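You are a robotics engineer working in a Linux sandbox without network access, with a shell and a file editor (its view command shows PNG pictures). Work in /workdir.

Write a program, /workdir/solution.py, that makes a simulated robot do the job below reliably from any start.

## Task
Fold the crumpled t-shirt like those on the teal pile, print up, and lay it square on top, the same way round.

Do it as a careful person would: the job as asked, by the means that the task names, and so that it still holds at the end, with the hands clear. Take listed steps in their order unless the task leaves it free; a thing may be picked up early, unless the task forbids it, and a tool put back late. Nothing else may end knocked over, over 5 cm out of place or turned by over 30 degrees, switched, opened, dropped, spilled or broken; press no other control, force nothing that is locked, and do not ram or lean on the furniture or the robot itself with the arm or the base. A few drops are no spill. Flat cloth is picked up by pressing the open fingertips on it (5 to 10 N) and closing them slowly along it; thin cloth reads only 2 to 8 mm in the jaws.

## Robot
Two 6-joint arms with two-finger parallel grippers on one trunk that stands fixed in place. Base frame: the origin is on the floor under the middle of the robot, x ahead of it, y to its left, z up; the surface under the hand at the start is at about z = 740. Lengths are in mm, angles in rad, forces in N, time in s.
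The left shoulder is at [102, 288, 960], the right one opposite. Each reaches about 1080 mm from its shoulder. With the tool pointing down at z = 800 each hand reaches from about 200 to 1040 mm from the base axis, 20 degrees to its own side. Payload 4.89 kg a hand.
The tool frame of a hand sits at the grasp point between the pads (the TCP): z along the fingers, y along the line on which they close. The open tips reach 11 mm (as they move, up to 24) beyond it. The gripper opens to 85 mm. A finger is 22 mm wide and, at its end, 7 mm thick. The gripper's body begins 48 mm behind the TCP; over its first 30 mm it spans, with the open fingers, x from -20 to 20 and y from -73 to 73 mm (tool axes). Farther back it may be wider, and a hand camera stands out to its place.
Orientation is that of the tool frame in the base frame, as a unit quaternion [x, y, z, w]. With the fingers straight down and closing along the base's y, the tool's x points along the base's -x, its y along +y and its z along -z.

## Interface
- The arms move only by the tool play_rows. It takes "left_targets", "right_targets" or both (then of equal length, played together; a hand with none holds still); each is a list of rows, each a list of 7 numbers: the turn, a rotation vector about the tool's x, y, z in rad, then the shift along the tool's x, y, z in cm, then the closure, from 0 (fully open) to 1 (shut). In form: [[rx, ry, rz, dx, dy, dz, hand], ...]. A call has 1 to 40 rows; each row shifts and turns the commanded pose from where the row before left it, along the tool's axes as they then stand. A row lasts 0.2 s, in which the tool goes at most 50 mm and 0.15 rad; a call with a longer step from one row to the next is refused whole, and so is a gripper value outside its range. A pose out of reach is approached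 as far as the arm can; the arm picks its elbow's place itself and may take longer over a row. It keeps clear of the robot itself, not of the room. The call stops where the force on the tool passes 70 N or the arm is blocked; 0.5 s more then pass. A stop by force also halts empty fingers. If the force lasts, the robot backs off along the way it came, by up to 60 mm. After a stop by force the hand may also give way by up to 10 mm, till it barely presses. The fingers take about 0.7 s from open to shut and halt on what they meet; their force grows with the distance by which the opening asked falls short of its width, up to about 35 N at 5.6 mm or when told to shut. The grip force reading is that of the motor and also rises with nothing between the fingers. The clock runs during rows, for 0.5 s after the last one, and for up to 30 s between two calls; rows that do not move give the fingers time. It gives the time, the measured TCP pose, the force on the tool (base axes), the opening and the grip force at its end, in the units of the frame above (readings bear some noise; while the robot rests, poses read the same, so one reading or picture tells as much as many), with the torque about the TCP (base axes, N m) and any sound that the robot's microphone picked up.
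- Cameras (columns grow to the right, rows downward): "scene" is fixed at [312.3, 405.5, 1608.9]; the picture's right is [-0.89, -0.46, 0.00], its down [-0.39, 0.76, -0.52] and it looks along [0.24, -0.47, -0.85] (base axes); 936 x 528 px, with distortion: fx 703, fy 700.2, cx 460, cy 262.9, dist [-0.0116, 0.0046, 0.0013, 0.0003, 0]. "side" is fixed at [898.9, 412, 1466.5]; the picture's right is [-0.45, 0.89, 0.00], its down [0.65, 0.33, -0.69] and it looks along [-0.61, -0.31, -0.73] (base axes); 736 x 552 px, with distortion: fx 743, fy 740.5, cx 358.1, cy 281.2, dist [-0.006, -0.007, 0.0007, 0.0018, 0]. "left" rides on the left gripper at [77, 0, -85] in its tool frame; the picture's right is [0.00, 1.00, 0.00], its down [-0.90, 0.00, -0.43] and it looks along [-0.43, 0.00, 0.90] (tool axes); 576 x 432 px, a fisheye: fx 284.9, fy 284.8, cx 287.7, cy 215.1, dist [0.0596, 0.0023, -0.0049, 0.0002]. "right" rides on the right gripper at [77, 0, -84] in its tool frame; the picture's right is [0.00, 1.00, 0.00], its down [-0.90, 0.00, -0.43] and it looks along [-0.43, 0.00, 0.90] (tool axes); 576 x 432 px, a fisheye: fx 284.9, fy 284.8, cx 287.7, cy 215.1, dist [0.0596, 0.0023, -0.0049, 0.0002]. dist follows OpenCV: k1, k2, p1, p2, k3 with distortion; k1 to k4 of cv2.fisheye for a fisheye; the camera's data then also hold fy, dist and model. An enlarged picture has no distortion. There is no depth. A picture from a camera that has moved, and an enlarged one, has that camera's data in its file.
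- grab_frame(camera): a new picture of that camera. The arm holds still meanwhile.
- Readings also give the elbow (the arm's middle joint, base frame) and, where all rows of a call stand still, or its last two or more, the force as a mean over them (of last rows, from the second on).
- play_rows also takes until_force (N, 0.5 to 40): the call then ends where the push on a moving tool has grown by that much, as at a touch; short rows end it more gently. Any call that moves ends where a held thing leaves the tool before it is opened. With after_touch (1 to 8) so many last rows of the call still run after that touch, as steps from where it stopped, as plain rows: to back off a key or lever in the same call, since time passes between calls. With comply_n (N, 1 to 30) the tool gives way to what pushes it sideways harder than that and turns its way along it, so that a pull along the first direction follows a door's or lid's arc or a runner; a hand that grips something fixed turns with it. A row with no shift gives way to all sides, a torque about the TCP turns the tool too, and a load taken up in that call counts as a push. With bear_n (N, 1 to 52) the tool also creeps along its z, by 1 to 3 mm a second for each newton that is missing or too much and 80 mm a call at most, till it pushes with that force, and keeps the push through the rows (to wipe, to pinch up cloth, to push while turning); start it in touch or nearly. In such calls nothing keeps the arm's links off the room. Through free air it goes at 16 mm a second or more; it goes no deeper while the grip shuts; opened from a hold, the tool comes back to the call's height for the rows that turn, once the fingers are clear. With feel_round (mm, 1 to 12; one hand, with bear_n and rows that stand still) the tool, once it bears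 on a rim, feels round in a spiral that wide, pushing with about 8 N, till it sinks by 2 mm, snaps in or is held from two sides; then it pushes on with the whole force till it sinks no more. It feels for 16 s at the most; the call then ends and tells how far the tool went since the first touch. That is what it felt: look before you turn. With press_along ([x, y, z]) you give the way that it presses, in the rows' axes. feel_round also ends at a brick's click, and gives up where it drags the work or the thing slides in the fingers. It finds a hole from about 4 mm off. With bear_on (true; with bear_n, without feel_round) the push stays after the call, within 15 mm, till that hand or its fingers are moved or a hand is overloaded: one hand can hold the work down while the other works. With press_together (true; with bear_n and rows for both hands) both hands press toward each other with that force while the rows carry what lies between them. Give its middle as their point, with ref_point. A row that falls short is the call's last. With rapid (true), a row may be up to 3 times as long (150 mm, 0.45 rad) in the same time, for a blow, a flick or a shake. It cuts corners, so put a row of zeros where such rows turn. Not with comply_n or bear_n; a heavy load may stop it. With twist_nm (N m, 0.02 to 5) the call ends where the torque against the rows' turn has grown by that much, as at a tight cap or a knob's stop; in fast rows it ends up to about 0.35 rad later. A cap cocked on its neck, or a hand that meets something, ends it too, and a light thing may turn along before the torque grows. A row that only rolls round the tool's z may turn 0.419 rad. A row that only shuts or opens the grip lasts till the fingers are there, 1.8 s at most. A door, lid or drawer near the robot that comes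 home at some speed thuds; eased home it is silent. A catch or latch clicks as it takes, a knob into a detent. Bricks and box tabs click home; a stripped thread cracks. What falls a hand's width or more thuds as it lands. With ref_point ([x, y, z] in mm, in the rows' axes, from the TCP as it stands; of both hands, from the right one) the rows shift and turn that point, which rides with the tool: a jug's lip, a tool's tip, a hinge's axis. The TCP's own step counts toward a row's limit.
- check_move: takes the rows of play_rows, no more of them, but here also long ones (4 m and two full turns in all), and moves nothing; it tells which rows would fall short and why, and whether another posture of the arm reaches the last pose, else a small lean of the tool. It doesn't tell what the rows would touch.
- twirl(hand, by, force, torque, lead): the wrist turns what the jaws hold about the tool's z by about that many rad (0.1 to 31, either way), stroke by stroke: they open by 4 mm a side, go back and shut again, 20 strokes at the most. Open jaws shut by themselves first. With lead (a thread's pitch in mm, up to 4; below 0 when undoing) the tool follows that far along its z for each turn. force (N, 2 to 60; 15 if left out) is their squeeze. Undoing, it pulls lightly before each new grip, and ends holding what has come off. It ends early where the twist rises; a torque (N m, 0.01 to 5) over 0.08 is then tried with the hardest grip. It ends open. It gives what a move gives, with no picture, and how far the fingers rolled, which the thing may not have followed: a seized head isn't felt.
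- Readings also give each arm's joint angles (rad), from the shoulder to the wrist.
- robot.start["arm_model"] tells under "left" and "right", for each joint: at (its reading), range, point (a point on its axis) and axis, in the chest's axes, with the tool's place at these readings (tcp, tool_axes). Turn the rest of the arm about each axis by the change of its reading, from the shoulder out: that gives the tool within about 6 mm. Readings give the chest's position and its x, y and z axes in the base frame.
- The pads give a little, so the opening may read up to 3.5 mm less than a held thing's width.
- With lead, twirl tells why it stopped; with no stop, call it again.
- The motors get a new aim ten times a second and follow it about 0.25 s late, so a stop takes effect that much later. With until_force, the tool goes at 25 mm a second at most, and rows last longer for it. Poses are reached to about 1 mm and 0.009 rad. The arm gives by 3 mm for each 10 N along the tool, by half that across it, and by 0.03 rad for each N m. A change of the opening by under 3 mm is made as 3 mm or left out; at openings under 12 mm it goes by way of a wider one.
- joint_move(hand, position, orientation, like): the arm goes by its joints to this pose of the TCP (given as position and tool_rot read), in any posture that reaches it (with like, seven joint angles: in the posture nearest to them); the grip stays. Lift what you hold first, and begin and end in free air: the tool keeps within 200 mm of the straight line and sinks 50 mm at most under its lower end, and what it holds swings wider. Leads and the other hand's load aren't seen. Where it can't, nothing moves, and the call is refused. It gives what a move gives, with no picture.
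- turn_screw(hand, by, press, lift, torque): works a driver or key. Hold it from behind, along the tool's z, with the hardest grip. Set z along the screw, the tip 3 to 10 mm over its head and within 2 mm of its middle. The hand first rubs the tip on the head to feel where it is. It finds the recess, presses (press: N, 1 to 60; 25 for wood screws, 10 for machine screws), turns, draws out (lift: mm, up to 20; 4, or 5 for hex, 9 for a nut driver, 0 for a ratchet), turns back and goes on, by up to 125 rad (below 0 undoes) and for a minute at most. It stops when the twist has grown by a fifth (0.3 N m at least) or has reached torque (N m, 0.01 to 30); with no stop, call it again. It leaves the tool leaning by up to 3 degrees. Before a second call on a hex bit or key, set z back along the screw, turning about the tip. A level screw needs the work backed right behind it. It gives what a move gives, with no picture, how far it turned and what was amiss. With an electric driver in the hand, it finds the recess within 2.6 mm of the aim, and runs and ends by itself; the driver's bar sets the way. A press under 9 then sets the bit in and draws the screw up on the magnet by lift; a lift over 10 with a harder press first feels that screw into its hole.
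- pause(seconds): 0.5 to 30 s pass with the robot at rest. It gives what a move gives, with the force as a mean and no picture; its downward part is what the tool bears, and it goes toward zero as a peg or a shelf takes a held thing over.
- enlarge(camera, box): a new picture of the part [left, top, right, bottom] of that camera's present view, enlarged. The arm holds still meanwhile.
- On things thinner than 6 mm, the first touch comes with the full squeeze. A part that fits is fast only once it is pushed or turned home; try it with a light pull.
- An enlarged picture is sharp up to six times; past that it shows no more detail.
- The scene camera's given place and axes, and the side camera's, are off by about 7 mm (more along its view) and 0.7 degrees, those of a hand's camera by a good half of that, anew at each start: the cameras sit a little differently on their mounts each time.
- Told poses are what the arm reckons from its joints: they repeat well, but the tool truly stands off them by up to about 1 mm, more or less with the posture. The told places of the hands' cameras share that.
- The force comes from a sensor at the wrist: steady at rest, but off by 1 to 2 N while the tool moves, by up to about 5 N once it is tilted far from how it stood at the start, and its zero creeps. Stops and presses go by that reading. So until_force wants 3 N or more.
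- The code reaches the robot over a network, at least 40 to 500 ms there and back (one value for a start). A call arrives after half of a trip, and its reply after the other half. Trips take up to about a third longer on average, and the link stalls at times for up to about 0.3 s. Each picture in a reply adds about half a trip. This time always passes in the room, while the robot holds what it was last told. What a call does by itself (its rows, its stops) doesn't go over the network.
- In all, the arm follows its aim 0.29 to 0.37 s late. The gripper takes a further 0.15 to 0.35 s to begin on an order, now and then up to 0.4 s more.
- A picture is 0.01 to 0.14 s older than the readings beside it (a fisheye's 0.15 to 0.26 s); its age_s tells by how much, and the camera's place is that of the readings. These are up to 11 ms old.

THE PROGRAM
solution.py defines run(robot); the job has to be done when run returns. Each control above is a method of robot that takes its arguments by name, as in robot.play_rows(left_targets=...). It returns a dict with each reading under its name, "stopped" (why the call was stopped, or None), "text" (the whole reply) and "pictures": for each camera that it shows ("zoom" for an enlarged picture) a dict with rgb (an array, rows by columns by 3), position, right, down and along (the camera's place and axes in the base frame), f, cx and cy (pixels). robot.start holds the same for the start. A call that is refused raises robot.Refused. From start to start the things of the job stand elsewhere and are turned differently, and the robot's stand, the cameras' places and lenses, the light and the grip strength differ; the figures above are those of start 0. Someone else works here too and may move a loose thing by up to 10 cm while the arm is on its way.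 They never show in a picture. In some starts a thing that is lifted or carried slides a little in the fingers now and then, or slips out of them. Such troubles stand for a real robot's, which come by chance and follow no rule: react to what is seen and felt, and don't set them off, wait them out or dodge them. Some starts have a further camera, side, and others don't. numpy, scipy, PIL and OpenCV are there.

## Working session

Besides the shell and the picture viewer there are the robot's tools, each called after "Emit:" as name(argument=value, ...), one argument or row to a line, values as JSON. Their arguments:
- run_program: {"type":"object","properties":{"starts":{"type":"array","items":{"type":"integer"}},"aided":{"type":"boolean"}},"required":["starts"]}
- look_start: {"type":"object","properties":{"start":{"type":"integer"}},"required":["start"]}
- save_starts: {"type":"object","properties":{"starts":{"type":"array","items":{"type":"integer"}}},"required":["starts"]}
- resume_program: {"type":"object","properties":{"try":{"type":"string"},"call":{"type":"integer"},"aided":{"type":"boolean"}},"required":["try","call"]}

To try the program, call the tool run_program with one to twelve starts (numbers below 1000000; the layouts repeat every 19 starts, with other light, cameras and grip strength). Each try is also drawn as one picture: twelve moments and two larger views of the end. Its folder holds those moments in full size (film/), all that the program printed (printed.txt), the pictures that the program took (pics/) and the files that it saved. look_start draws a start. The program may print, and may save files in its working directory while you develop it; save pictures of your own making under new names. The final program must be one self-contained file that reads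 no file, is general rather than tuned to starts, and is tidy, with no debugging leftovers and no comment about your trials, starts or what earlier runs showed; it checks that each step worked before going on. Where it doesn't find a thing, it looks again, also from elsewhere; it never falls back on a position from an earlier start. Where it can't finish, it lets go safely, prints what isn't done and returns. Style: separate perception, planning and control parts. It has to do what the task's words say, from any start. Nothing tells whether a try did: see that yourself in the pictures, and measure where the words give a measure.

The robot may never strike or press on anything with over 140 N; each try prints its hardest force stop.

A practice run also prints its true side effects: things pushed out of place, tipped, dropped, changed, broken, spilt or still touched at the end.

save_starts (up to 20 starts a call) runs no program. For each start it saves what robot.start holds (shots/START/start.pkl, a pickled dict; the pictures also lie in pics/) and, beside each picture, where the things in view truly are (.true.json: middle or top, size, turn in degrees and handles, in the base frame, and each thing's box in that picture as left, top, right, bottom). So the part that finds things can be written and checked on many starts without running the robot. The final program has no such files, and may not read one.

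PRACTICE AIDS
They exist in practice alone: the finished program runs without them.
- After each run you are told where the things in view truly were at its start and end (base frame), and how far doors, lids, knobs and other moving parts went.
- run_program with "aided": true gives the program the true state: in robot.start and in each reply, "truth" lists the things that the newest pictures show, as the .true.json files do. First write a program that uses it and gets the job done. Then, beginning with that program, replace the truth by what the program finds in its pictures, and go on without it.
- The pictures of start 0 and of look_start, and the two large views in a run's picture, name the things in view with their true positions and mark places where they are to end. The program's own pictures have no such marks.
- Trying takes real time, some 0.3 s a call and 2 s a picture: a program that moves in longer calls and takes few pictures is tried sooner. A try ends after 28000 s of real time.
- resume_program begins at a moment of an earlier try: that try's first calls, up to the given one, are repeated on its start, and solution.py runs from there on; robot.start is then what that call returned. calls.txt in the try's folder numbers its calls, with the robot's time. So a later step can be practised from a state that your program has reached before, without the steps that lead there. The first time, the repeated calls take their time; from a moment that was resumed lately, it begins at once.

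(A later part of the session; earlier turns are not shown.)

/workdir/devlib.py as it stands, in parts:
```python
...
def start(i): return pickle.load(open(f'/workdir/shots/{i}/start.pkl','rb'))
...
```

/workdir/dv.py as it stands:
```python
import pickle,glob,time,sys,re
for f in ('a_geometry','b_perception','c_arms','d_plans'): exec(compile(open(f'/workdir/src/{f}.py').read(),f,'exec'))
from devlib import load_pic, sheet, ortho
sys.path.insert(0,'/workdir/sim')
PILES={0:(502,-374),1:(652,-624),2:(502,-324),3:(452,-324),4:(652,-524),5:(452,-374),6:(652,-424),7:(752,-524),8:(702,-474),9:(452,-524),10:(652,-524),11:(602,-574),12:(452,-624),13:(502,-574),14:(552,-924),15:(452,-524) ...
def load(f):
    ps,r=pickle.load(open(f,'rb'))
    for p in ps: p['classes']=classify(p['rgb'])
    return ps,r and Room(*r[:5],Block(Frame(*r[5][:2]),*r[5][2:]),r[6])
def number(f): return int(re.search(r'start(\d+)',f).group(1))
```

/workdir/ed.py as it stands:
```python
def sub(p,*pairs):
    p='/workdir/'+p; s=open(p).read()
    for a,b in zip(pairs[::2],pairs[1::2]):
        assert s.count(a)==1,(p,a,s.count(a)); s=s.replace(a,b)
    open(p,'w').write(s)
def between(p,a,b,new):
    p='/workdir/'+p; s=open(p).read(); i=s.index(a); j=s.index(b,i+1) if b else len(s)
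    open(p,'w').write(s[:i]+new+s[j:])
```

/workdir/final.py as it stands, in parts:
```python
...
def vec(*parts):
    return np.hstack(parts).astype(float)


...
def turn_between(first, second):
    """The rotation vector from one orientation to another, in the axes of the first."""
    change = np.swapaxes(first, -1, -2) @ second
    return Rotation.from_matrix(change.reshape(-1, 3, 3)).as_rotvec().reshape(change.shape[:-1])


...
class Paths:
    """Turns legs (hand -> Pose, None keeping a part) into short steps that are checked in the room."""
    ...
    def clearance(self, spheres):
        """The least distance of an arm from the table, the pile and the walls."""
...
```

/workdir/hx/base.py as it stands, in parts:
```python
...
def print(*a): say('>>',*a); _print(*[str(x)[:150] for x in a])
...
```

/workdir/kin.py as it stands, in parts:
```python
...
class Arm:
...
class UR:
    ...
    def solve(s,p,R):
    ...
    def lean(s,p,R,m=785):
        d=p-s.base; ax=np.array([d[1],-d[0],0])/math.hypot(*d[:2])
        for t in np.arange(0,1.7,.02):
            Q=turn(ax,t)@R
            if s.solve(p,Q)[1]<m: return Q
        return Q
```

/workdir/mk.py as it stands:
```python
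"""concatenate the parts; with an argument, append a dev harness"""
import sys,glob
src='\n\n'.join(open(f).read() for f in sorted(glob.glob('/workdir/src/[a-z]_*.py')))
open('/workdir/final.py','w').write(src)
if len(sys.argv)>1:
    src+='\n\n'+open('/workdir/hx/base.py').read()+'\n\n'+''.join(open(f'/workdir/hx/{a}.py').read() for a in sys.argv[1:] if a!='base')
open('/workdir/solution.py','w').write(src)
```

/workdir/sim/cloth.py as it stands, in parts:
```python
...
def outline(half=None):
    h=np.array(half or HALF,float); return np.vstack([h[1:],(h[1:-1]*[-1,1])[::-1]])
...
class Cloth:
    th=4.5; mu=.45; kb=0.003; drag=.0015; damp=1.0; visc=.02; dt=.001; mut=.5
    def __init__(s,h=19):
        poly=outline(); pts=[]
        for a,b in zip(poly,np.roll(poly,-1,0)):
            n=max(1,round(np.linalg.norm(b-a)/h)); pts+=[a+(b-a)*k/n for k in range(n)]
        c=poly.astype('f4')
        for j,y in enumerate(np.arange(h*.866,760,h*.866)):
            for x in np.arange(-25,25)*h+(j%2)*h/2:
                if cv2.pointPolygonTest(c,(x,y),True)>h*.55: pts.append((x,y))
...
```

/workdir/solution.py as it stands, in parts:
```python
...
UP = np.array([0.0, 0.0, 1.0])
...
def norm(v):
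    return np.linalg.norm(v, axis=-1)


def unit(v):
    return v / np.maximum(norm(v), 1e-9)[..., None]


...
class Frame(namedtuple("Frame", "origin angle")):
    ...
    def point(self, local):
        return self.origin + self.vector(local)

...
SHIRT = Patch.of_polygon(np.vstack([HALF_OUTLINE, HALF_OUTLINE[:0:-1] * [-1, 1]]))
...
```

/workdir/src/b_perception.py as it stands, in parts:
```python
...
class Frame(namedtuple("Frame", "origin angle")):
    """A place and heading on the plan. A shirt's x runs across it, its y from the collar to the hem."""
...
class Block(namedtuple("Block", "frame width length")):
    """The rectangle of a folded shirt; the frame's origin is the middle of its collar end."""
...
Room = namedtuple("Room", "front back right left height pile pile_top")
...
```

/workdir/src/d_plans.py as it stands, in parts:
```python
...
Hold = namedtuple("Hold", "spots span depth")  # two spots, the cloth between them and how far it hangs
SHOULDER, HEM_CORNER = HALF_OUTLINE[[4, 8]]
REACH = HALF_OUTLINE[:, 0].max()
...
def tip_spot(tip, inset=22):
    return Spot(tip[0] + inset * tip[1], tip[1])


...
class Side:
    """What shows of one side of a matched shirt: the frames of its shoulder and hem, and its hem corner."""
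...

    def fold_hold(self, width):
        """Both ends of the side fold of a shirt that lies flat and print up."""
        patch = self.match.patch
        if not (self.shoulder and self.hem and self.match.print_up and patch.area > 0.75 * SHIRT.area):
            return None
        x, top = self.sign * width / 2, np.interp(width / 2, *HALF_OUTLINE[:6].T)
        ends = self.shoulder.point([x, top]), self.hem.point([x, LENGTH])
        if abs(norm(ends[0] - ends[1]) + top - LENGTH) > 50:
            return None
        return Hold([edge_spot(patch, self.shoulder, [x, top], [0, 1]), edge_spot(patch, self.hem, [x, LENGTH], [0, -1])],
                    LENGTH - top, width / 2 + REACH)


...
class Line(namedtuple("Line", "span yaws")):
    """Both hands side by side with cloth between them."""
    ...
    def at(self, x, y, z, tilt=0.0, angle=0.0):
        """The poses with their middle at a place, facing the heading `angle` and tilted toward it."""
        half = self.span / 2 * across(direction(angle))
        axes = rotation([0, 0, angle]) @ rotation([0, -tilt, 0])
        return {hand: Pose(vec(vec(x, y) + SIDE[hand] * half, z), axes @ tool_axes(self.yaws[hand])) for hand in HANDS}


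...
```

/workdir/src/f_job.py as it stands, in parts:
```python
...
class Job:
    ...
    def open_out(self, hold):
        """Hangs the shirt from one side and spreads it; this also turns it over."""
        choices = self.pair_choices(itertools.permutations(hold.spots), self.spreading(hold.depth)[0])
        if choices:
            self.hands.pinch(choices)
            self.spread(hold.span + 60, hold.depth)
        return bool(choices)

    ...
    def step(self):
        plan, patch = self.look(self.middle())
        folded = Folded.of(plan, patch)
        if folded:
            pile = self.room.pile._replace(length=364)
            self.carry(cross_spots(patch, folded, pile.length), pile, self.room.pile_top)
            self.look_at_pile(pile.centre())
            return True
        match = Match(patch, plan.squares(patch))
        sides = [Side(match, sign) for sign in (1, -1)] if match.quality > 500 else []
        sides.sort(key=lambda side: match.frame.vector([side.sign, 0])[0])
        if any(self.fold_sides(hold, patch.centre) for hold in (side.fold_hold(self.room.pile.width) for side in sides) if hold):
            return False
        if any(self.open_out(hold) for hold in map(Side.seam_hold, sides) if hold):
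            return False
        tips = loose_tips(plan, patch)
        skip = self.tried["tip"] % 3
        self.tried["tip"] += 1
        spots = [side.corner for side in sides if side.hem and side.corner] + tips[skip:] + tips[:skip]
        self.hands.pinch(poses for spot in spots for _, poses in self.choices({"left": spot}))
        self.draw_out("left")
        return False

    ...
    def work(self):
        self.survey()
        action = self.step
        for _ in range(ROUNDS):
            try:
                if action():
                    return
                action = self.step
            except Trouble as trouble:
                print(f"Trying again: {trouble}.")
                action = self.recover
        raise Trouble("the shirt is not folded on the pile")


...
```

```bash
cd /workdir && export OMP_NUM_THREADS=1 && for s in 0 2 5; do grep -E "^(match|DO|>>|folded)" loc/t_start${s}_$s/log.txt | cut -c1-70 | sed -E 's/match //; s/area //; s/Trying again//; s/\.0 / /' | tr '\n' ';' | cut -c1-900; echo; done; python3 lk.py 7 5 loc/t_start0_0:12:14 loc/t_start2_2:12:14
```

```text
239 up False 54774 ['c', ''];DO draw_out;482 up False 111492 ['', 'hc'];DO draw_out;1461 up True 214839 ['sc', 's'];DO open_out;730 up False 237384 ['s', 'hc'];DO draw_out;710 up False 157023 ['', 'sc'];DO open_out;1085 up True 218583 ['', 's'];DO draw_out;430 up False 188838 ['', 'c'];DO draw_out;811 up False 163161 ['s', 's'];DO draw_out;517 up False 138609 ['hc', ''];DO draw_out;477 up False 153468 ['hc', ''];DO draw_out;396 up False 169362 ['', 'c'];DO draw_out;1366 up True 173124 ['sc', 's'];DO open_out;807 up False 204381 ['s', 'c'];DO draw_out;708 up False 193608 ['s', 's'];DO draw_out;>> Not done: the shirt is not folded on the pile.;

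266 up False 52272 ['hc', ''];DO draw_out;860 up True 187029 ['hc', 'c'];DO draw_out;958 up False 194733 ['s', 'sc'];DO open_out;808 up True 243351 ['hc', 'shc'];DO open_out;822 up False 256032 ['hc', 's'];DO draw_out;1188 up True 200718 ['s', 'sc'];DO open_out;819 up False 246132 ['c', 's'];DO draw_out;436 up False 151911 ['hc', ''];DO draw_out;842 up False 158859 ['', 'sc'];DO open_out;601 up True 173700 ['', 's'];DO draw_out;654 up True 104607 ['sc', ''];DO open_out;735 up True 110772 ['', 'sc'];DO open_out;554 up True 104130 ['', 'c'];DO draw_out;981 up True 153963 ['sc', ''];DO open_out;>> Not done: the shirt is not folded on the pile.;

283 up False 50571 ['hc', ''];DO draw_out;907 up True 163386 ['s', 's'];DO draw_out;450 up False 117468 ['hc', ''];DO draw_out;1320 up True 198711 ['sc', 's'];DO open_out;1020 up False 281511 ['sc', 'hc'];DO open_out;1114 up True 246087 ['shc', ''];DO open_out;802 up False 265176 ['s', 'hc'];DO draw_out;508 up False 152910 ['c', 'hc'];DO draw_out;1429 up True 202149 ['s', 'sc'];DO open_out;1016 up False 276516 ['c', 'sc'];DO open_out;987 up True 251523 ['hc', 'sc'];DO open_out;902 up False 247824 ['hc', 'sc'];DO open_out;1251 up True 252369 ['hc', 's'];DO draw_out;824 up False 205776 ['s', 'sc'];DO open_out;>> Not done: the shirt is not folded on the pile.;
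Traceback (most recent call last):
  File "/workdir/lk.py", line 23, in <module>
    ims+=[t for t in (tile(f,float(sys.argv[2])) for f in fs[:o[1]]) if t is not None]
                     ^^^^^^^^^^^^^^^^^^^^^^^^^^^^^^^^^^^^^^^^^^^^^^^
  File "/workdir/lk.py", line 23, in <genexpr>
    ims+=[t for t in (tile(f,float(sys.argv[2])) for f in fs[:o[1]]) if t is not None]
                      ~~~~^^^^^^^^^^^^^^^^^^^^^^
  File "/workdir/lk.py", line 15, in tile
    for sp in h.spots if h else []: cv2.line(im,uv(sp.point-20*sp.inward),uv(sp.point+20*sp.inward),c,2)
                                                               ^^^^^^^^^
AttributeError: 'Spot' object has no attribute 'inward'
```

View /workdir/v/a.png

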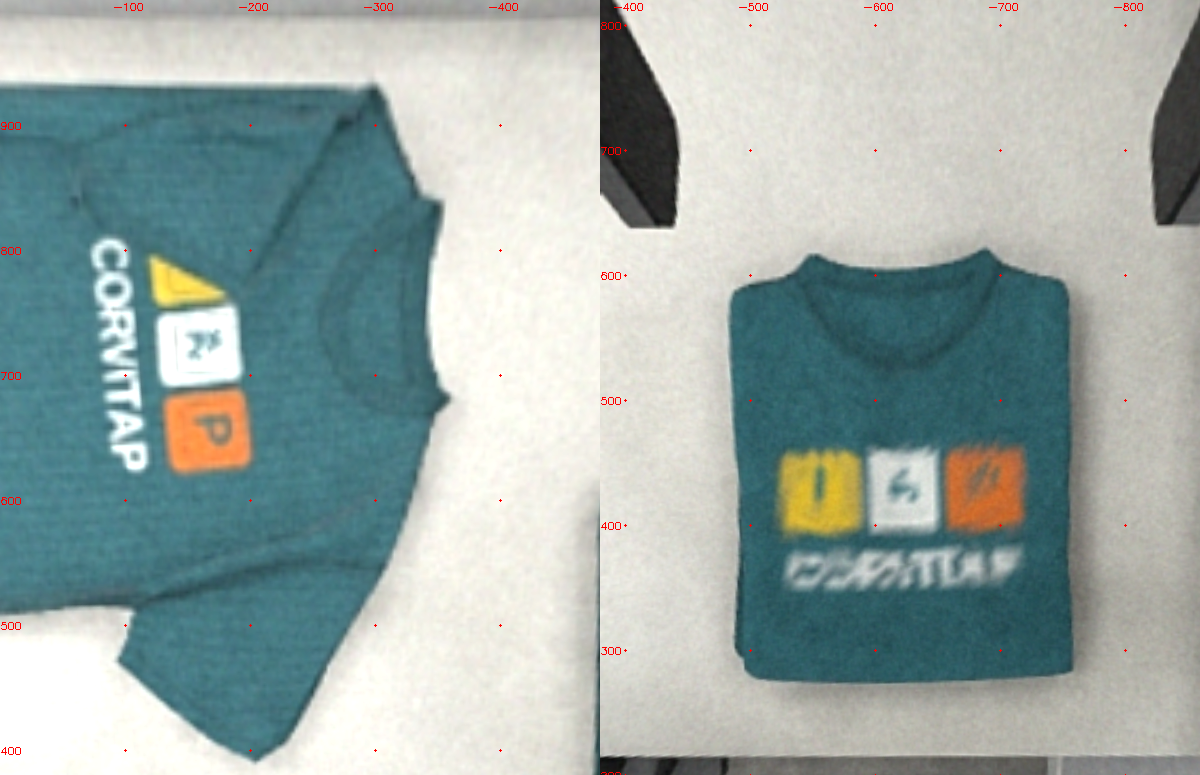

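```bash
cd /workdir && export OMP_NUM_THREADS=1 && sed -i 's/sp\.inward/sp.closing/g' lk.py && python3 lk.py 7 5 loc/t_start5_5:12:14 loc/t_start2_2:12:14
```

```text
(no output)
```

View /workdir/v/a.png

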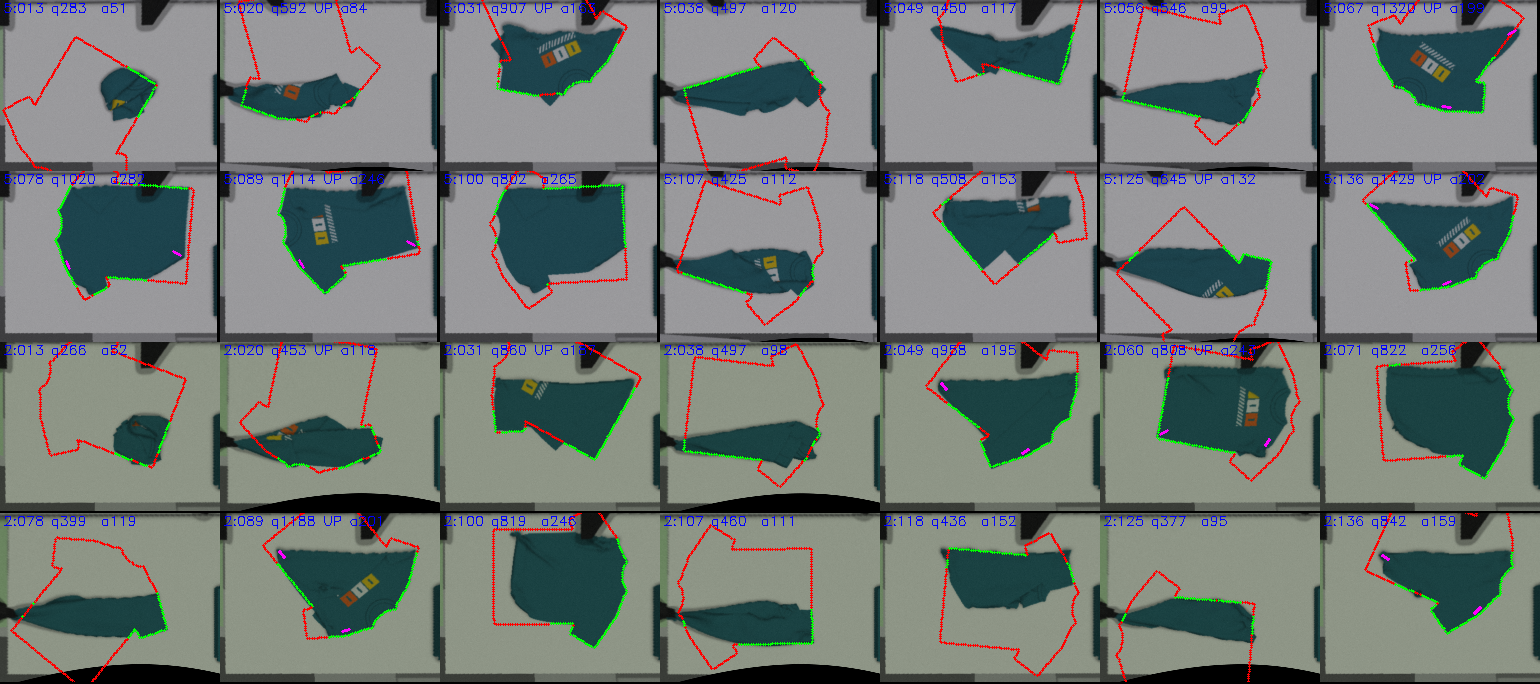

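```bash
cd /workdir && export OMP_NUM_THREADS=1 && python3 - <<'E'
from ed import *
sub('src/d_plans.py','''    def fold_hold(self, width):''','''    def rough_hold(self):
        """The edges nearest to shoulder and hem corner of a shirt that lies mostly open."""
        patch, frame = self.match.patch, self.match.frame
        if patch.area < 0.62 * SHIRT.area:
            return None
        edges = [patch.outline[norm(patch.outline - frame.point(local * [self.sign, 1])).argmin()]
                 for local in (SHOULDER, HEM_CORNER)]
        return Hold([tip_spot((edge, unit(patch.centre - edge)), 32) for edge in edges],
                    norm(HEM_CORNER - SHOULDER), SHOULDER[0] + REACH)

    def fold_hold(self, width):''')
sub('src/f_job.py','''        if any(self.open_out(hold) for hold in map(Side.seam_hold, sides) if hold):''','''        if any(self.open_out(hold) for hold in [*map(Side.seam_hold, sides), *map(Side.rough_hold, sides)] if hold):''')
sub('sim/cloth.py','kb=0.003','kb=0.010')
E
cat > sm.sh <<'E'
#!/bin/bash
for d in "$@"; do echo -n "${d##*/}: "; grep -E "^(match|DO|>>|folded)" $d/log.txt | cut -c1-100 | sed -E "s/match //; s/area ([0-9]+)[0-9]{3}\.0/a\1/; s/Trying again//; s/up False/-/; s/up True/UP/; s/DO //; s/'//g" | tr '\n' ';' | cut -c1-${W:-700}; echo; done
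E
chmod +x sm.sh; python3 mk.py base && timeout 550 python3 loc.py solution.py t 0 3 2 5; ./sm.sh loc/t_start{0_0,3_3,2_2,5_5}
```

```text
3:3 real 58 sim 240 active 149 open 0.87  [] 
0:0 real 85 sim 279 active 193 open 0.07  [] 
2:2 real 53 sim 222 active 138 open 0.91  ['left hand out of reach, approached as far as the arm can: row 9 [-0.98  0.27  2.79  3.3   1.24  0.58]'] 
5:5 real 65 sim 249 active 161 open 0.59  [] 
t_start0_0: 239 - a54 [c, ];draw_out;904 UP a165 [, s];draw_out;380 - a121 [, c];draw_out;361 - a95 [, c];draw_out;450 - a95 [, s];draw_out;577 UP a90 [, s];draw_out;485 - a94 [s, ];draw_out;433 - a80 [, c];draw_out;881 UP a156 [sc, ];open_out;693 - a222 [shc, hc];open_out;1151 UP a268 [shc, hc];fold_sides;folded [527. 227.] -179.1 w 247 l 650 off -18 jut 16 box 0.9;carry;>> : the hands cannot get there.;folded [531. 226.] -179.5 w 250 l 633 off -19 jut 15 box 0.89;carry;>> : the right arm would touch the room.;>> Not done: the shirt is not folded on the pile.;

t_start3_3: 298 - a58 [, ];draw_out;1097 UP a192 [sc, s];open_out;606 - a236 [shc, hc];open_out;1603 UP a298 [sc, shc];fold_sides;folded [522. 287.] 178.9 w 248 l 654 off 22 jut 9 box 0.92;carry;>> : the right arm would touch the room.;draw_out;446 - a111 [s, ];draw_out;853 UP a152 [shc, ];open_out;871 - a226 [shc, ];open_out;1538 UP a288 [sc, hc];open_out;998 - a280 [sc, c];open_out;1392 UP a284 [sc, c];open_out;1055 - a281 [sc, c];open_out;1439 UP a286 [sc, h];open_out;>> Not done: the shirt is not folded on the pile.;

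t_start2_2: 266 - a52 [hc, ];draw_out;1128 - a247 [shc, hc];open_out;1462 UP a290 [shc, hc];fold_sides;>> : the left hand fell short.;folded [528. 278.] -179.0 w 263 l 656 off -35 jut 10 box 0.92;carry;>> : the right arm would touch the room.;draw_out;538 - a157 [hc, hc];draw_out;578 UP a165 [, sc];open_out;940 - a277 [hc, shc];open_out;1034 UP a260 [c, c];open_out;909 - a244 [c, shc];open_out;1279 UP a272 [hc, hc];open_out;1114 - a292 [hc, shc];open_out;1306 UP a272 [hc, hc];open_out;>> Not done: the shirt is not folded on the pile.;

t_start5_5: 283 - a50 [hc, ];draw_out;834 UP a113 [s, ];draw_out;1127 - a209 [sc, s];open_out;1331 UP a277 [sc, c];open_out;837 - a252 [sc, hc];open_out;1092 UP a261 [shc, hc];fold_sides;folded [516. 236.] -179.4 w 269 l 652 off -27 jut 11 box 0.91;carry;>> : the right arm would touch the room.;draw_out;610 - a152 [s, s];draw_out;1477 UP a210 [s, sc];open_out;863 - a244 [, sc];open_out;1428 UP a261 [hc, s];open_out;846 - a226 [, sc];open_out;1333 UP a245 [, s];open_out;>> Not done: the shirt is not folded on the pile.;
```

```bash
cd /workdir && export OMP_NUM_THREADS=1 && grep -A8 "DO carry" loc/t_start3_3/log.txt | cut -c1-170 | head -10; grep -B4 -A1 "fell short" loc/t_start2_2/log.txt | cut -c1-170 ; python3 lk.py 5 3.6 loc/t_start3_3:135:6 loc/t_start2_2:110:6 loc/t_start0_0:160:3
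```

```text
DO carry
#66 carry/pinch n9 real 19 clk 83.1  l[406, 252, 795] F[0.2, 0.1, 0.3] gap 38.0 gf 0.0 r[620, 248, 793] F[-0.2, 0.1, -0.3] gap 38.0 gf 0.0
#67 carry/pinch n2 real 19 clk 84.1  l[407, 252, 771] F[-0.4, 0.1, -0.5] gap 38.0 gf 0.0 r[620, 248, 769] F[-0.6, 0.3, 2.8] gap 38.0 gf 0.0
#68 carry/pinch n1 real 19 clk 85.3  l[407, 252, 771] F[-0.2, 0.2, 6.9] gap 8.0 gf 30.0 r[620, 248, 770] F[-0.6, 0.3, 6.7] gap 8.0 gf 30.0
#69 carry n15 real 20 clk 88.9  l[520, -43, 1202] F[0.1, -0.1, 0.2] gap 8.0 gf 30.0 r[520, -257, 1202] F[0.0, -0.8, -0.2] gap 8.0 gf 30.0
#70 carry/stretch n3 real 21 clk 89.6 touch l[520, -43, 1202] F[-0.0, -0.3, -0.5] gap 8.0 gf 30.0 r[520, -257, 1202] F[0.1, 0.2, -0.1] gap 8.0 gf 30.0
>> Trying again: the right arm would touch the room.
#71 recover n2 real 21 clk 90.6  l[520, -43, 1202] F[-0.3, 0.0, -0.1] gap 8.0 gf 30.0 r[520, -257, 1202] F[0.0, -0.1, 0.1] gap 8.0 gf 30.0
#72 recover n1 real 21 clk 92.1  r[520, -257, 1202] F[0.2, 0.0, -0.1] gap 85.0 gf 0.0
#47 fold_sides/stretch n3 real 14 clk 54.8 touch l[374, 549, 1299] F[-0.5, 0.1, 0.9] gap 5.2 gf 30.0 r[374, -28, 1299] F[-0.6, -0.0, -0.4] gap 6.6 gf 30.0
#48 fold_sides n9 real 15 clk 57.2  l[674, 547, 1058] F[0.0, -0.2, -0.3] gap 5.2 gf 30.0 r[674, -25, 1058] F[0.1, -0.2, 0.2] gap 6.6 gf 30.0
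#49 fold_sides n9 real 15 clk 59.4  l[430, 546, 809] F[-0.2, -0.1, 0.2] gap 5.2 gf 30.0 r[431, -25, 809] F[-0.0, 0.1, 0.3] gap 6.6 gf 30.0
     ['left hand out of reach, approached as far as the arm can: row 9 [-0.98  0.27  2.79  3.3   1.24  0.58]']
>> Trying again: the left hand fell short.
#50 recover n2 real 15 clk 60.4  l[430, 546, 809] F[-0.0, -0.0, -0.2] gap 5.2 gf 30.0 r[431, -25, 809] F[-0.3, 0.5, 0.2] gap 6.6 gf 30.0
```

View /workdir/v/a.png

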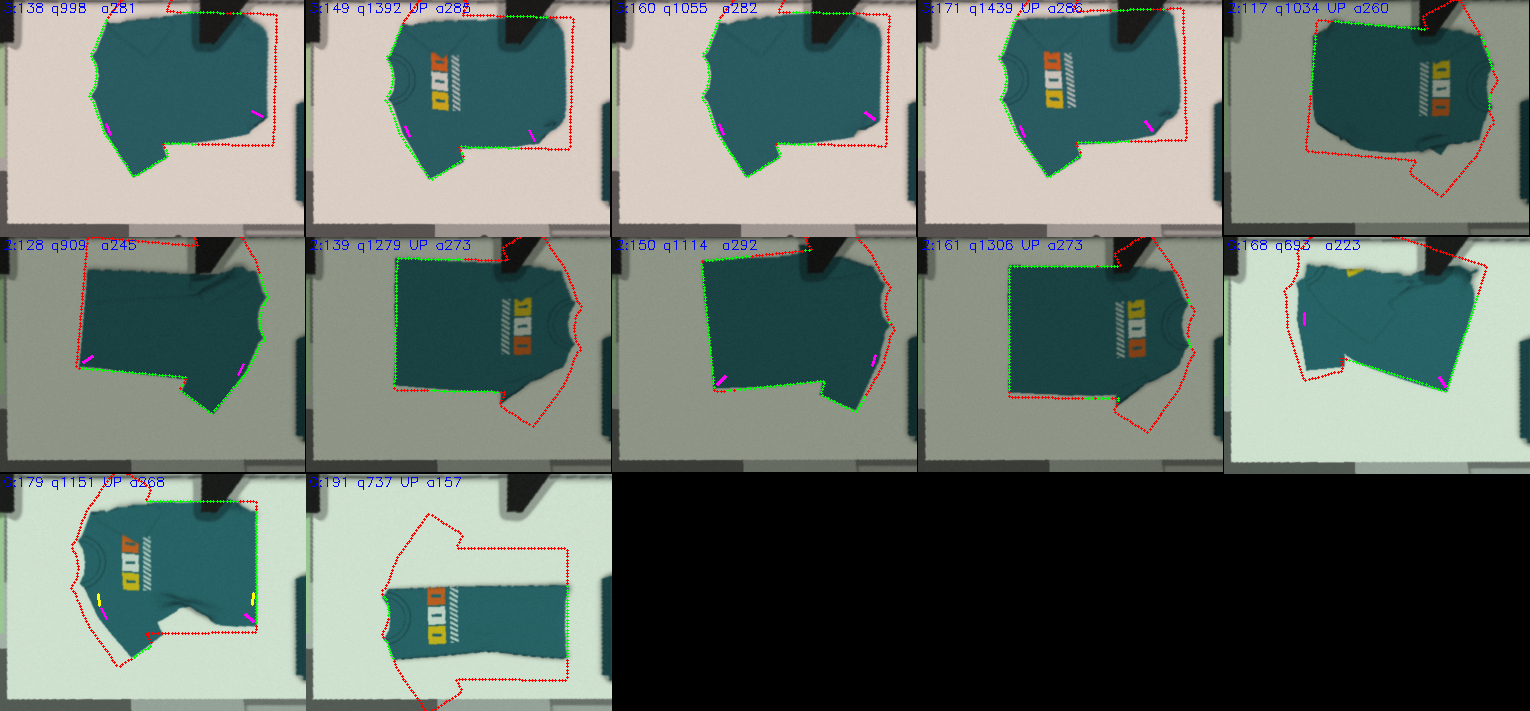

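```bash
cd /workdir && export OMP_NUM_THREADS=1 && grep -n -A14 "def ok" kin.py; cat > t6.py <<'E'
from dv import *
from devlib import start
st=start(0); P=Paths(st); print(P.arms['left'].limits.round(2).tolist(),P.arms['left'].upper,P.arms['left'].fore,P.arms['left'].offset,P.arms['left'].wrist,P.arms['left'].hand)
for no,y in ((3,-324),(3,-200),(3,0),(1,-300),(1,-100),(7,-150),(7,0)):
    x,y0=PILES[no]; pile=Block(Frame(vec(x+186,y),math.pi/2),286,372); P.room=Room(x-255,x+545,y0-268,y0+1188,740,pile,778)
    for yl,yr in ((-1,1),(1,-1),(1,1),(-1,-1)):
        line=Line(250,{'left':yl*math.pi/2,'right':yr*math.pi/2}); out=[]
        for xx,z,t in ((x+216,1170,0),(x-165,814,0),(x-165,814,.4),(x-165,814,.8)):
            ps=line.at(xx,y,z,t); S={}; o=''
            for h,p in ps.items():
                ax=P.arms[h].lean(p.point[None],p.axes[None])[0]; j,S[h],r=P.arms[h].solve(p.point,ax)
                o+=f" {h[0]}{'' if r else 'X'} c{P.clearance(S[h]):.0f} e{j[2]:.1f} r{j[5]:.1f} L{norm(turn_between(ax,p.axes)):.1f}"
            out.append(o+f" ap{(norm(S['left'][:,None]-S['right'])-Arm.RADII[:,None]-Arm.RADII).min():.0f}")
        print(no,y,yl,yr,'|'.join(out))
E
python3 t6.py
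```

```text
45:    def ok(s,p,R,m=800):
46-        q,D=s.solve(p,R); return 170<D<m and np.all(q>s.range[:,0]+.02) and np.all(q<s.range[:,1]-.02) and .25<q[4]<2.89
47-    def lean(s,p,R,m=785):
48-        d=p-s.base; ax=np.array([d[1],-d[0],0])/math.hypot(*d[:2])
49-        for t in np.arange(0,1.7,.02):
50-            Q=turn(ax,t)@R
51-            if s.solve(p,Q)[1]<m: return Q
52-        return Q
[[-2.97, 2.97], [-1.66, 1.95], [0.03, 2.86], [-1.15, 4.76], [-2.97, 2.97], [-3.05, 3.05]] 424.9548162721752 391.93394419830406 133.96491999999998 100.00075000000001 242.04638000000003
3 -324 -1 1  l c184 e0.4 r-0.9 L0.3 r c-15 e1.2 r-1.8 L0.0 ap172| l c71 e1.7 r-0.6 L0.0 rX c43 e2.8 r-2.3 L0.0 ap74| l c46 e1.8 r-0.5 L0.0 rX c13 e2.9 r3.1 L0.0 ap-29| l c35 e1.8 r-0.4 L0.0 rX c-74 e2.8 r2.6 L0.0 ap-14
3 -324 1 -1  l c184 e0.4 r2.2 L0.3 r c-15 e1.2 r1.3 L0.0 ap78| l c71 e1.7 r2.6 L0.0 rX c58 e2.8 r0.8 L0.0 ap50| l c46 e1.8 r2.7 L0.0 rX c13 e2.9 r-0.0 L0.0 ap-36| l c35 e1.8 r2.7 L0.0 rX c-74 e2.8 r-0.5 L0.0 ap-22
3 -324 1 1  l c184 e0.4 r2.2 L0.3 r c-15 e1.2 r-1.8 L0.0 ap131| l c71 e1.7 r2.6 L0.0 rX c43 e2.8 r-2.3 L0.0 ap74| l c46 e1.8 r2.7 L0.0 rX c13 e2.9 r3.1 L0.0 ap-36| l c35 e1.8 r2.7 L0.0 rX c-74 e2.8 r2.6 L0.0 ap-22
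3 -324 -1 -1  l c184 e0.4 r-0.9 L0.3 r c-15 e1.2 r1.3 L0.0 ap132| l c71 e1.7 r-0.6 L0.0 rX c58 e2.8 r0.8 L0.0 ap74| l c46 e1.8 r-0.5 L0.0 rX c13 e2.9 r-0.0 L0.0 ap-29| l c35 e1.8 r-0.4 L0.0 rX c-74 e2.8 r-0.5 L0.0 ap-14
3 -200 -1 1  l c186 e0.4 r-1.1 L0.1 r c85 e1.2 r-1.6 L0.0 ap148| l c71 e2.0 r-0.7 L0.0 r c71 e2.8 r-1.8 L0.0 ap140| l c46 e2.1 r-0.6 L0.0 rX c46 e3.1 r-1.9 L0.0 ap121| l c35 e2.2 r-0.5 L0.0 rX c-265 e3.0 r-1.9 L0.0 ap113
3 -200 1 -1  l c186 e0.4 r2.1 L0.1 r c85 e1.2 r1.5 L0.0 ap53| l c71 e2.0 r2.5 L0.0 r c71 e2.8 r1.4 L0.0 ap50| l c46 e2.1 r2.6 L0.0 rX c46 e3.1 r1.3 L0.0 ap50| l c35 e2.2 r2.6 L0.0 rX c-265 e3.0 r1.3 L0.0 ap50
3 -200 1 1  l c186 e0.4 r2.1 L0.1 r c85 e1.2 r-1.6 L0.0 ap109| l c71 e2.0 r2.5 L0.0 r c71 e2.8 r-1.8 L0.0 ap105| l c46 e2.1 r2.6 L0.0 rX c46 e3.1 r-1.9 L0.0 ap105| l c35 e2.2 r2.6 L0.0 rX c-265 e3.0 r-1.9 L0.0 ap92
3 -200 -1 -1  l c186 e0.4 r-1.1 L0.1 r c85 e1.2 r1.5 L0.0 ap109| l c71 e2.0 r-0.7 L0.0 r c71 e2.8 r1.4 L0.0 ap105| l c46 e2.1 r-0.6 L0.0 rX c46 e3.1 r1.3 L0.0 ap105| l c35 e2.2 r-0.5 L0.0 rX c-265 e3.0 r1.3 L0.0 ap105
3 0 -1 1  l c157 e1.0 r-1.3 L0.0 r c157 e1.0 r-1.3 L0.0 ap140| l c71 e2.5 r-1.0 L0.0 r c71 e2.5 r-1.0 L0.0 ap140| l c46 e2.6 r-0.9 L0.0 r c46 e2.6 r-0.9 L0.0 ap140| l c35 e2.7 r-0.8 L0.0 r c35 e2.7 r-0.8 L0.0 ap140
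3 0 1 -1  l c157 e1.0 r1.8 L0.0 r c157 e1.0 r1.8 L0.0 ap50| l c71 e2.5 r2.1 L0.0 r c71 e2.5 r2.1 L0.0 ap50| l c46 e2.6 r2.3 L0.0 r c46 e2.6 r2.3 L0.0 ap50| l c35 e2.7 r2.3 L0.0 r c35 e2.7 r2.3 L0.0 ap50
3 0 1 1  l c157 e1.0 r1.8 L0.0 r c157 e1.0 r-1.3 L0.0 ap105| l c71 e2.5 r2.1 L0.0 r c71 e2.5 r-1.0 L0.0 ap105| l c46 e2.6 r2.3 L0.0 r c46 e2.6 r-0.9 L0.0 ap105| l c35 e2.7 r2.3 L0.0 r c35 e2.7 r-0.8 L0.0 ap105
3 0 -1 -1  l c157 e1.0 r-1.3 L0.0 r c157 e1.0 r1.8 L0.0 ap105| l c71 e2.5 r-1.0 L0.0 r c71 e2.5 r2.1 L0.0 ap105| l c46 e2.6 r-0.9 L0.0 r c46 e2.6 r2.3 L0.0 ap105| l c35 e2.7 r-0.8 L0.0 r c35 e2.7 r2.3 L0.0 ap105
1 -300 -1 1  l c179 e0.4 r-1.0 L0.9 r c185 e0.4 r-1.7 L0.1 ap217| l c71 e1.4 r-0.8 L0.0 r c71 e2.3 r-1.9 L0.0 ap127| l c46 e1.6 r-0.7 L0.0 r c46 e2.6 r-2.0 L0.0 ap120| l c35 e1.7 r-0.8 L0.0 r c35 e2.8 r-2.0 L0.0 ap96
1 -300 1 -1  l c179 e0.4 r2.1 L0.9 r c185 e0.4 r1.4 L0.1 ap118| l c71 e1.4 r2.3 L0.0 r c71 e2.3 r1.2 L0.0 ap50| l c46 e1.6 r2.4 L0.0 r c46 e2.6 r1.2 L0.0 ap50| l c35 e1.7 r2.4 L0.0 r c35 e2.8 r1.1 L0.0 ap50
1 -300 1 1  l c179 e0.4 r2.1 L0.9 r c185 e0.4 r-1.7 L0.1 ap169| l c71 e1.4 r2.3 L0.0 r c71 e2.3 r-1.9 L0.0 ap105| l c46 e1.6 r2.4 L0.0 r c46 e2.6 r-2.0 L0.0 ap105| l c35 e1.7 r2.4 L0.0 r c35 e2.8 r-2.0 L0.0 ap96
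1 -300 -1 -1  l c179 e0.4 r-1.0 L0.9 r c185 e0.4 r1.4 L0.1 ap163| l c71 e1.4 r-0.8 L0.0 r c71 e2.3 r1.2 L0.0 ap105| l c46 e1.6 r-0.7 L0.0 r c46 e2.6 r1.2 L0.0 ap105| l c35 e1.7 r-0.8 L0.0 r c35 e2.8 r1.1 L0.0 ap96
1 -100 -1 1  l c183 e0.4 r-1.3 L0.4 r c185 e0.4 r-1.5 L0.2 ap186| l c71 e1.9 r-1.1 L0.0 r c71 e2.2 r-1.4 L0.0 ap140| l c46 e2.1 r-1.0 L0.0 r c46 e2.5 r-1.4 L0.0 ap140| l c35 e2.2 r-1.0 L0.0 r c35 e2.6 r-1.4 L0.0 ap140
1 -100 1 -1  l c183 e0.4 r1.9 L0.4 r c185 e0.4 r1.6 L0.2 ap76| l c71 e1.9 r2.1 L0.0 r c71 e2.2 r1.7 L0.0 ap50| l c46 e2.1 r2.1 L0.0 r c46 e2.5 r1.7 L0.0 ap50| l c35 e2.2 r2.1 L0.0 r c35 e2.6 r1.7 L0.0 ap50
1 -100 1 1  l c183 e0.4 r1.9 L0.4 r c185 e0.4 r-1.5 L0.2 ap131| l c71 e1.9 r2.1 L0.0 r c71 e2.2 r-1.4 L0.0 ap105| l c46 e2.1 r2.1 L0.0 r c46 e2.5 r-1.4 L0.0 ap105| l c35 e2.2 r2.1 L0.0 r c35 e2.6 r-1.4 L0.0 ap105
1 -100 -1 -1  l c183 e0.4 r-1.3 L0.4 r c185 e0.4 r1.6 L0.2 ap131| l c71 e1.9 r-1.1 L0.0 r c71 e2.2 r1.7 L0.0 ap105| l c46 e2.1 r-1.0 L0.0 r c46 e2.5 r1.7 L0.0 ap105| l c35 e2.2 r-1.0 L0.0 r c35 e2.6 r1.7 L0.0 ap105
7 -150 -1 1  l c178 e0.4 r-1.2 L0.9 r c183 e0.4 r-1.6 L0.5 ap209| l c71 e1.5 r-1.1 L0.0 r c71 e2.0 r-1.6 L0.0 ap140| l c46 e1.8 r-1.0 L0.0 r c46 e2.3 r-1.5 L0.0 ap140| l c35 e1.9 r-1.1 L0.0 r c35 e2.4 r-1.5 L0.0 ap140
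7 -150 1 -1  l c178 e0.4 r1.9 L0.9 r c183 e0.4 r1.6 L0.5 ap103| l c71 e1.5 r2.1 L0.0 r c71 e2.0 r1.6 L0.0 ap50| l c46 e1.8 r2.1 L0.0 r c46 e2.3 r1.6 L0.0 ap50| l c35 e1.9 r2.1 L0.0 r c35 e2.4 r1.6 L0.0 ap50
7 -150 1 1  l c178 e0.4 r1.9 L0.9 r c183 e0.4 r-1.6 L0.5 ap157| l c71 e1.5 r2.1 L0.0 r c71 e2.0 r-1.6 L0.0 ap105| l c46 e1.8 r2.1 L0.0 r c46 e2.3 r-1.5 L0.0 ap105| l c35 e1.9 r2.1 L0.0 r c35 e2.4 r-1.5 L0.0 ap105
7 -150 -1 -1  l c178 e0.4 r-1.2 L0.9 r c183 e0.4 r1.6 L0.5 ap155| l c71 e1.5 r-1.1 L0.0 r c71 e2.0 r1.6 L0.0 ap105| l c46 e1.8 r-1.0 L0.0 r c46 e2.3 r1.6 L0.0 ap105| l c35 e1.9 r-1.1 L0.0 r c35 e2.4 r1.6 L0.0 ap105
7 0 -1 1  l c181 e0.4 r-1.4 L0.6 r c181 e0.4 r-1.4 L0.6 ap201| l c71 e1.8 r-1.3 L0.0 r c71 e1.8 r-1.3 L0.0 ap140| l c46 e2.1 r-1.3 L0.0 r c46 e2.1 r-1.3 L0.0 ap140| l c35 e2.2 r-1.3 L0.0 r c35 e2.2 r-1.3 L0.0 ap140
7 0 1 -1  l c181 e0.4 r1.8 L0.6 r c181 e0.4 r1.8 L0.6 ap90| l c71 e1.8 r1.9 L0.0 r c71 e1.8 r1.9 L0.0 ap50| l c46 e2.1 r1.9 L0.0 r c46 e2.1 r1.9 L0.0 ap50| l c35 e2.2 r1.9 L0.0 r c35 e2.2 r1.9 L0.0 ap50
7 0 1 1  l c181 e0.4 r1.8 L0.6 r c181 e0.4 r-1.4 L0.6 ap145| l c71 e1.8 r1.9 L0.0 r c71 e1.8 r-1.3 L0.0 ap105| l c46 e2.1 r1.9 L0.0 r c46 e2.1 r-1.3 L0.0 ap105| l c35 e2.2 r1.9 L0.0 r c35 e2.2 r-1.3 L0.0 ap105
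7 0 -1 -1  l c181 e0.4 r-1.4 L0.6 r c181 e0.4 r1.8 L0.6 ap145| l c71 e1.8 r-1.3 L0.0 r c71 e1.8 r1.9 L0.0 ap105| l c46 e2.1 r-1.3 L0.0 r c46 e2.1 r1.9 L0.0 ap105| l c35 e2.2 r-1.3 L0.0 r c35 e2.2 r1.9 L0.0 ap105
```

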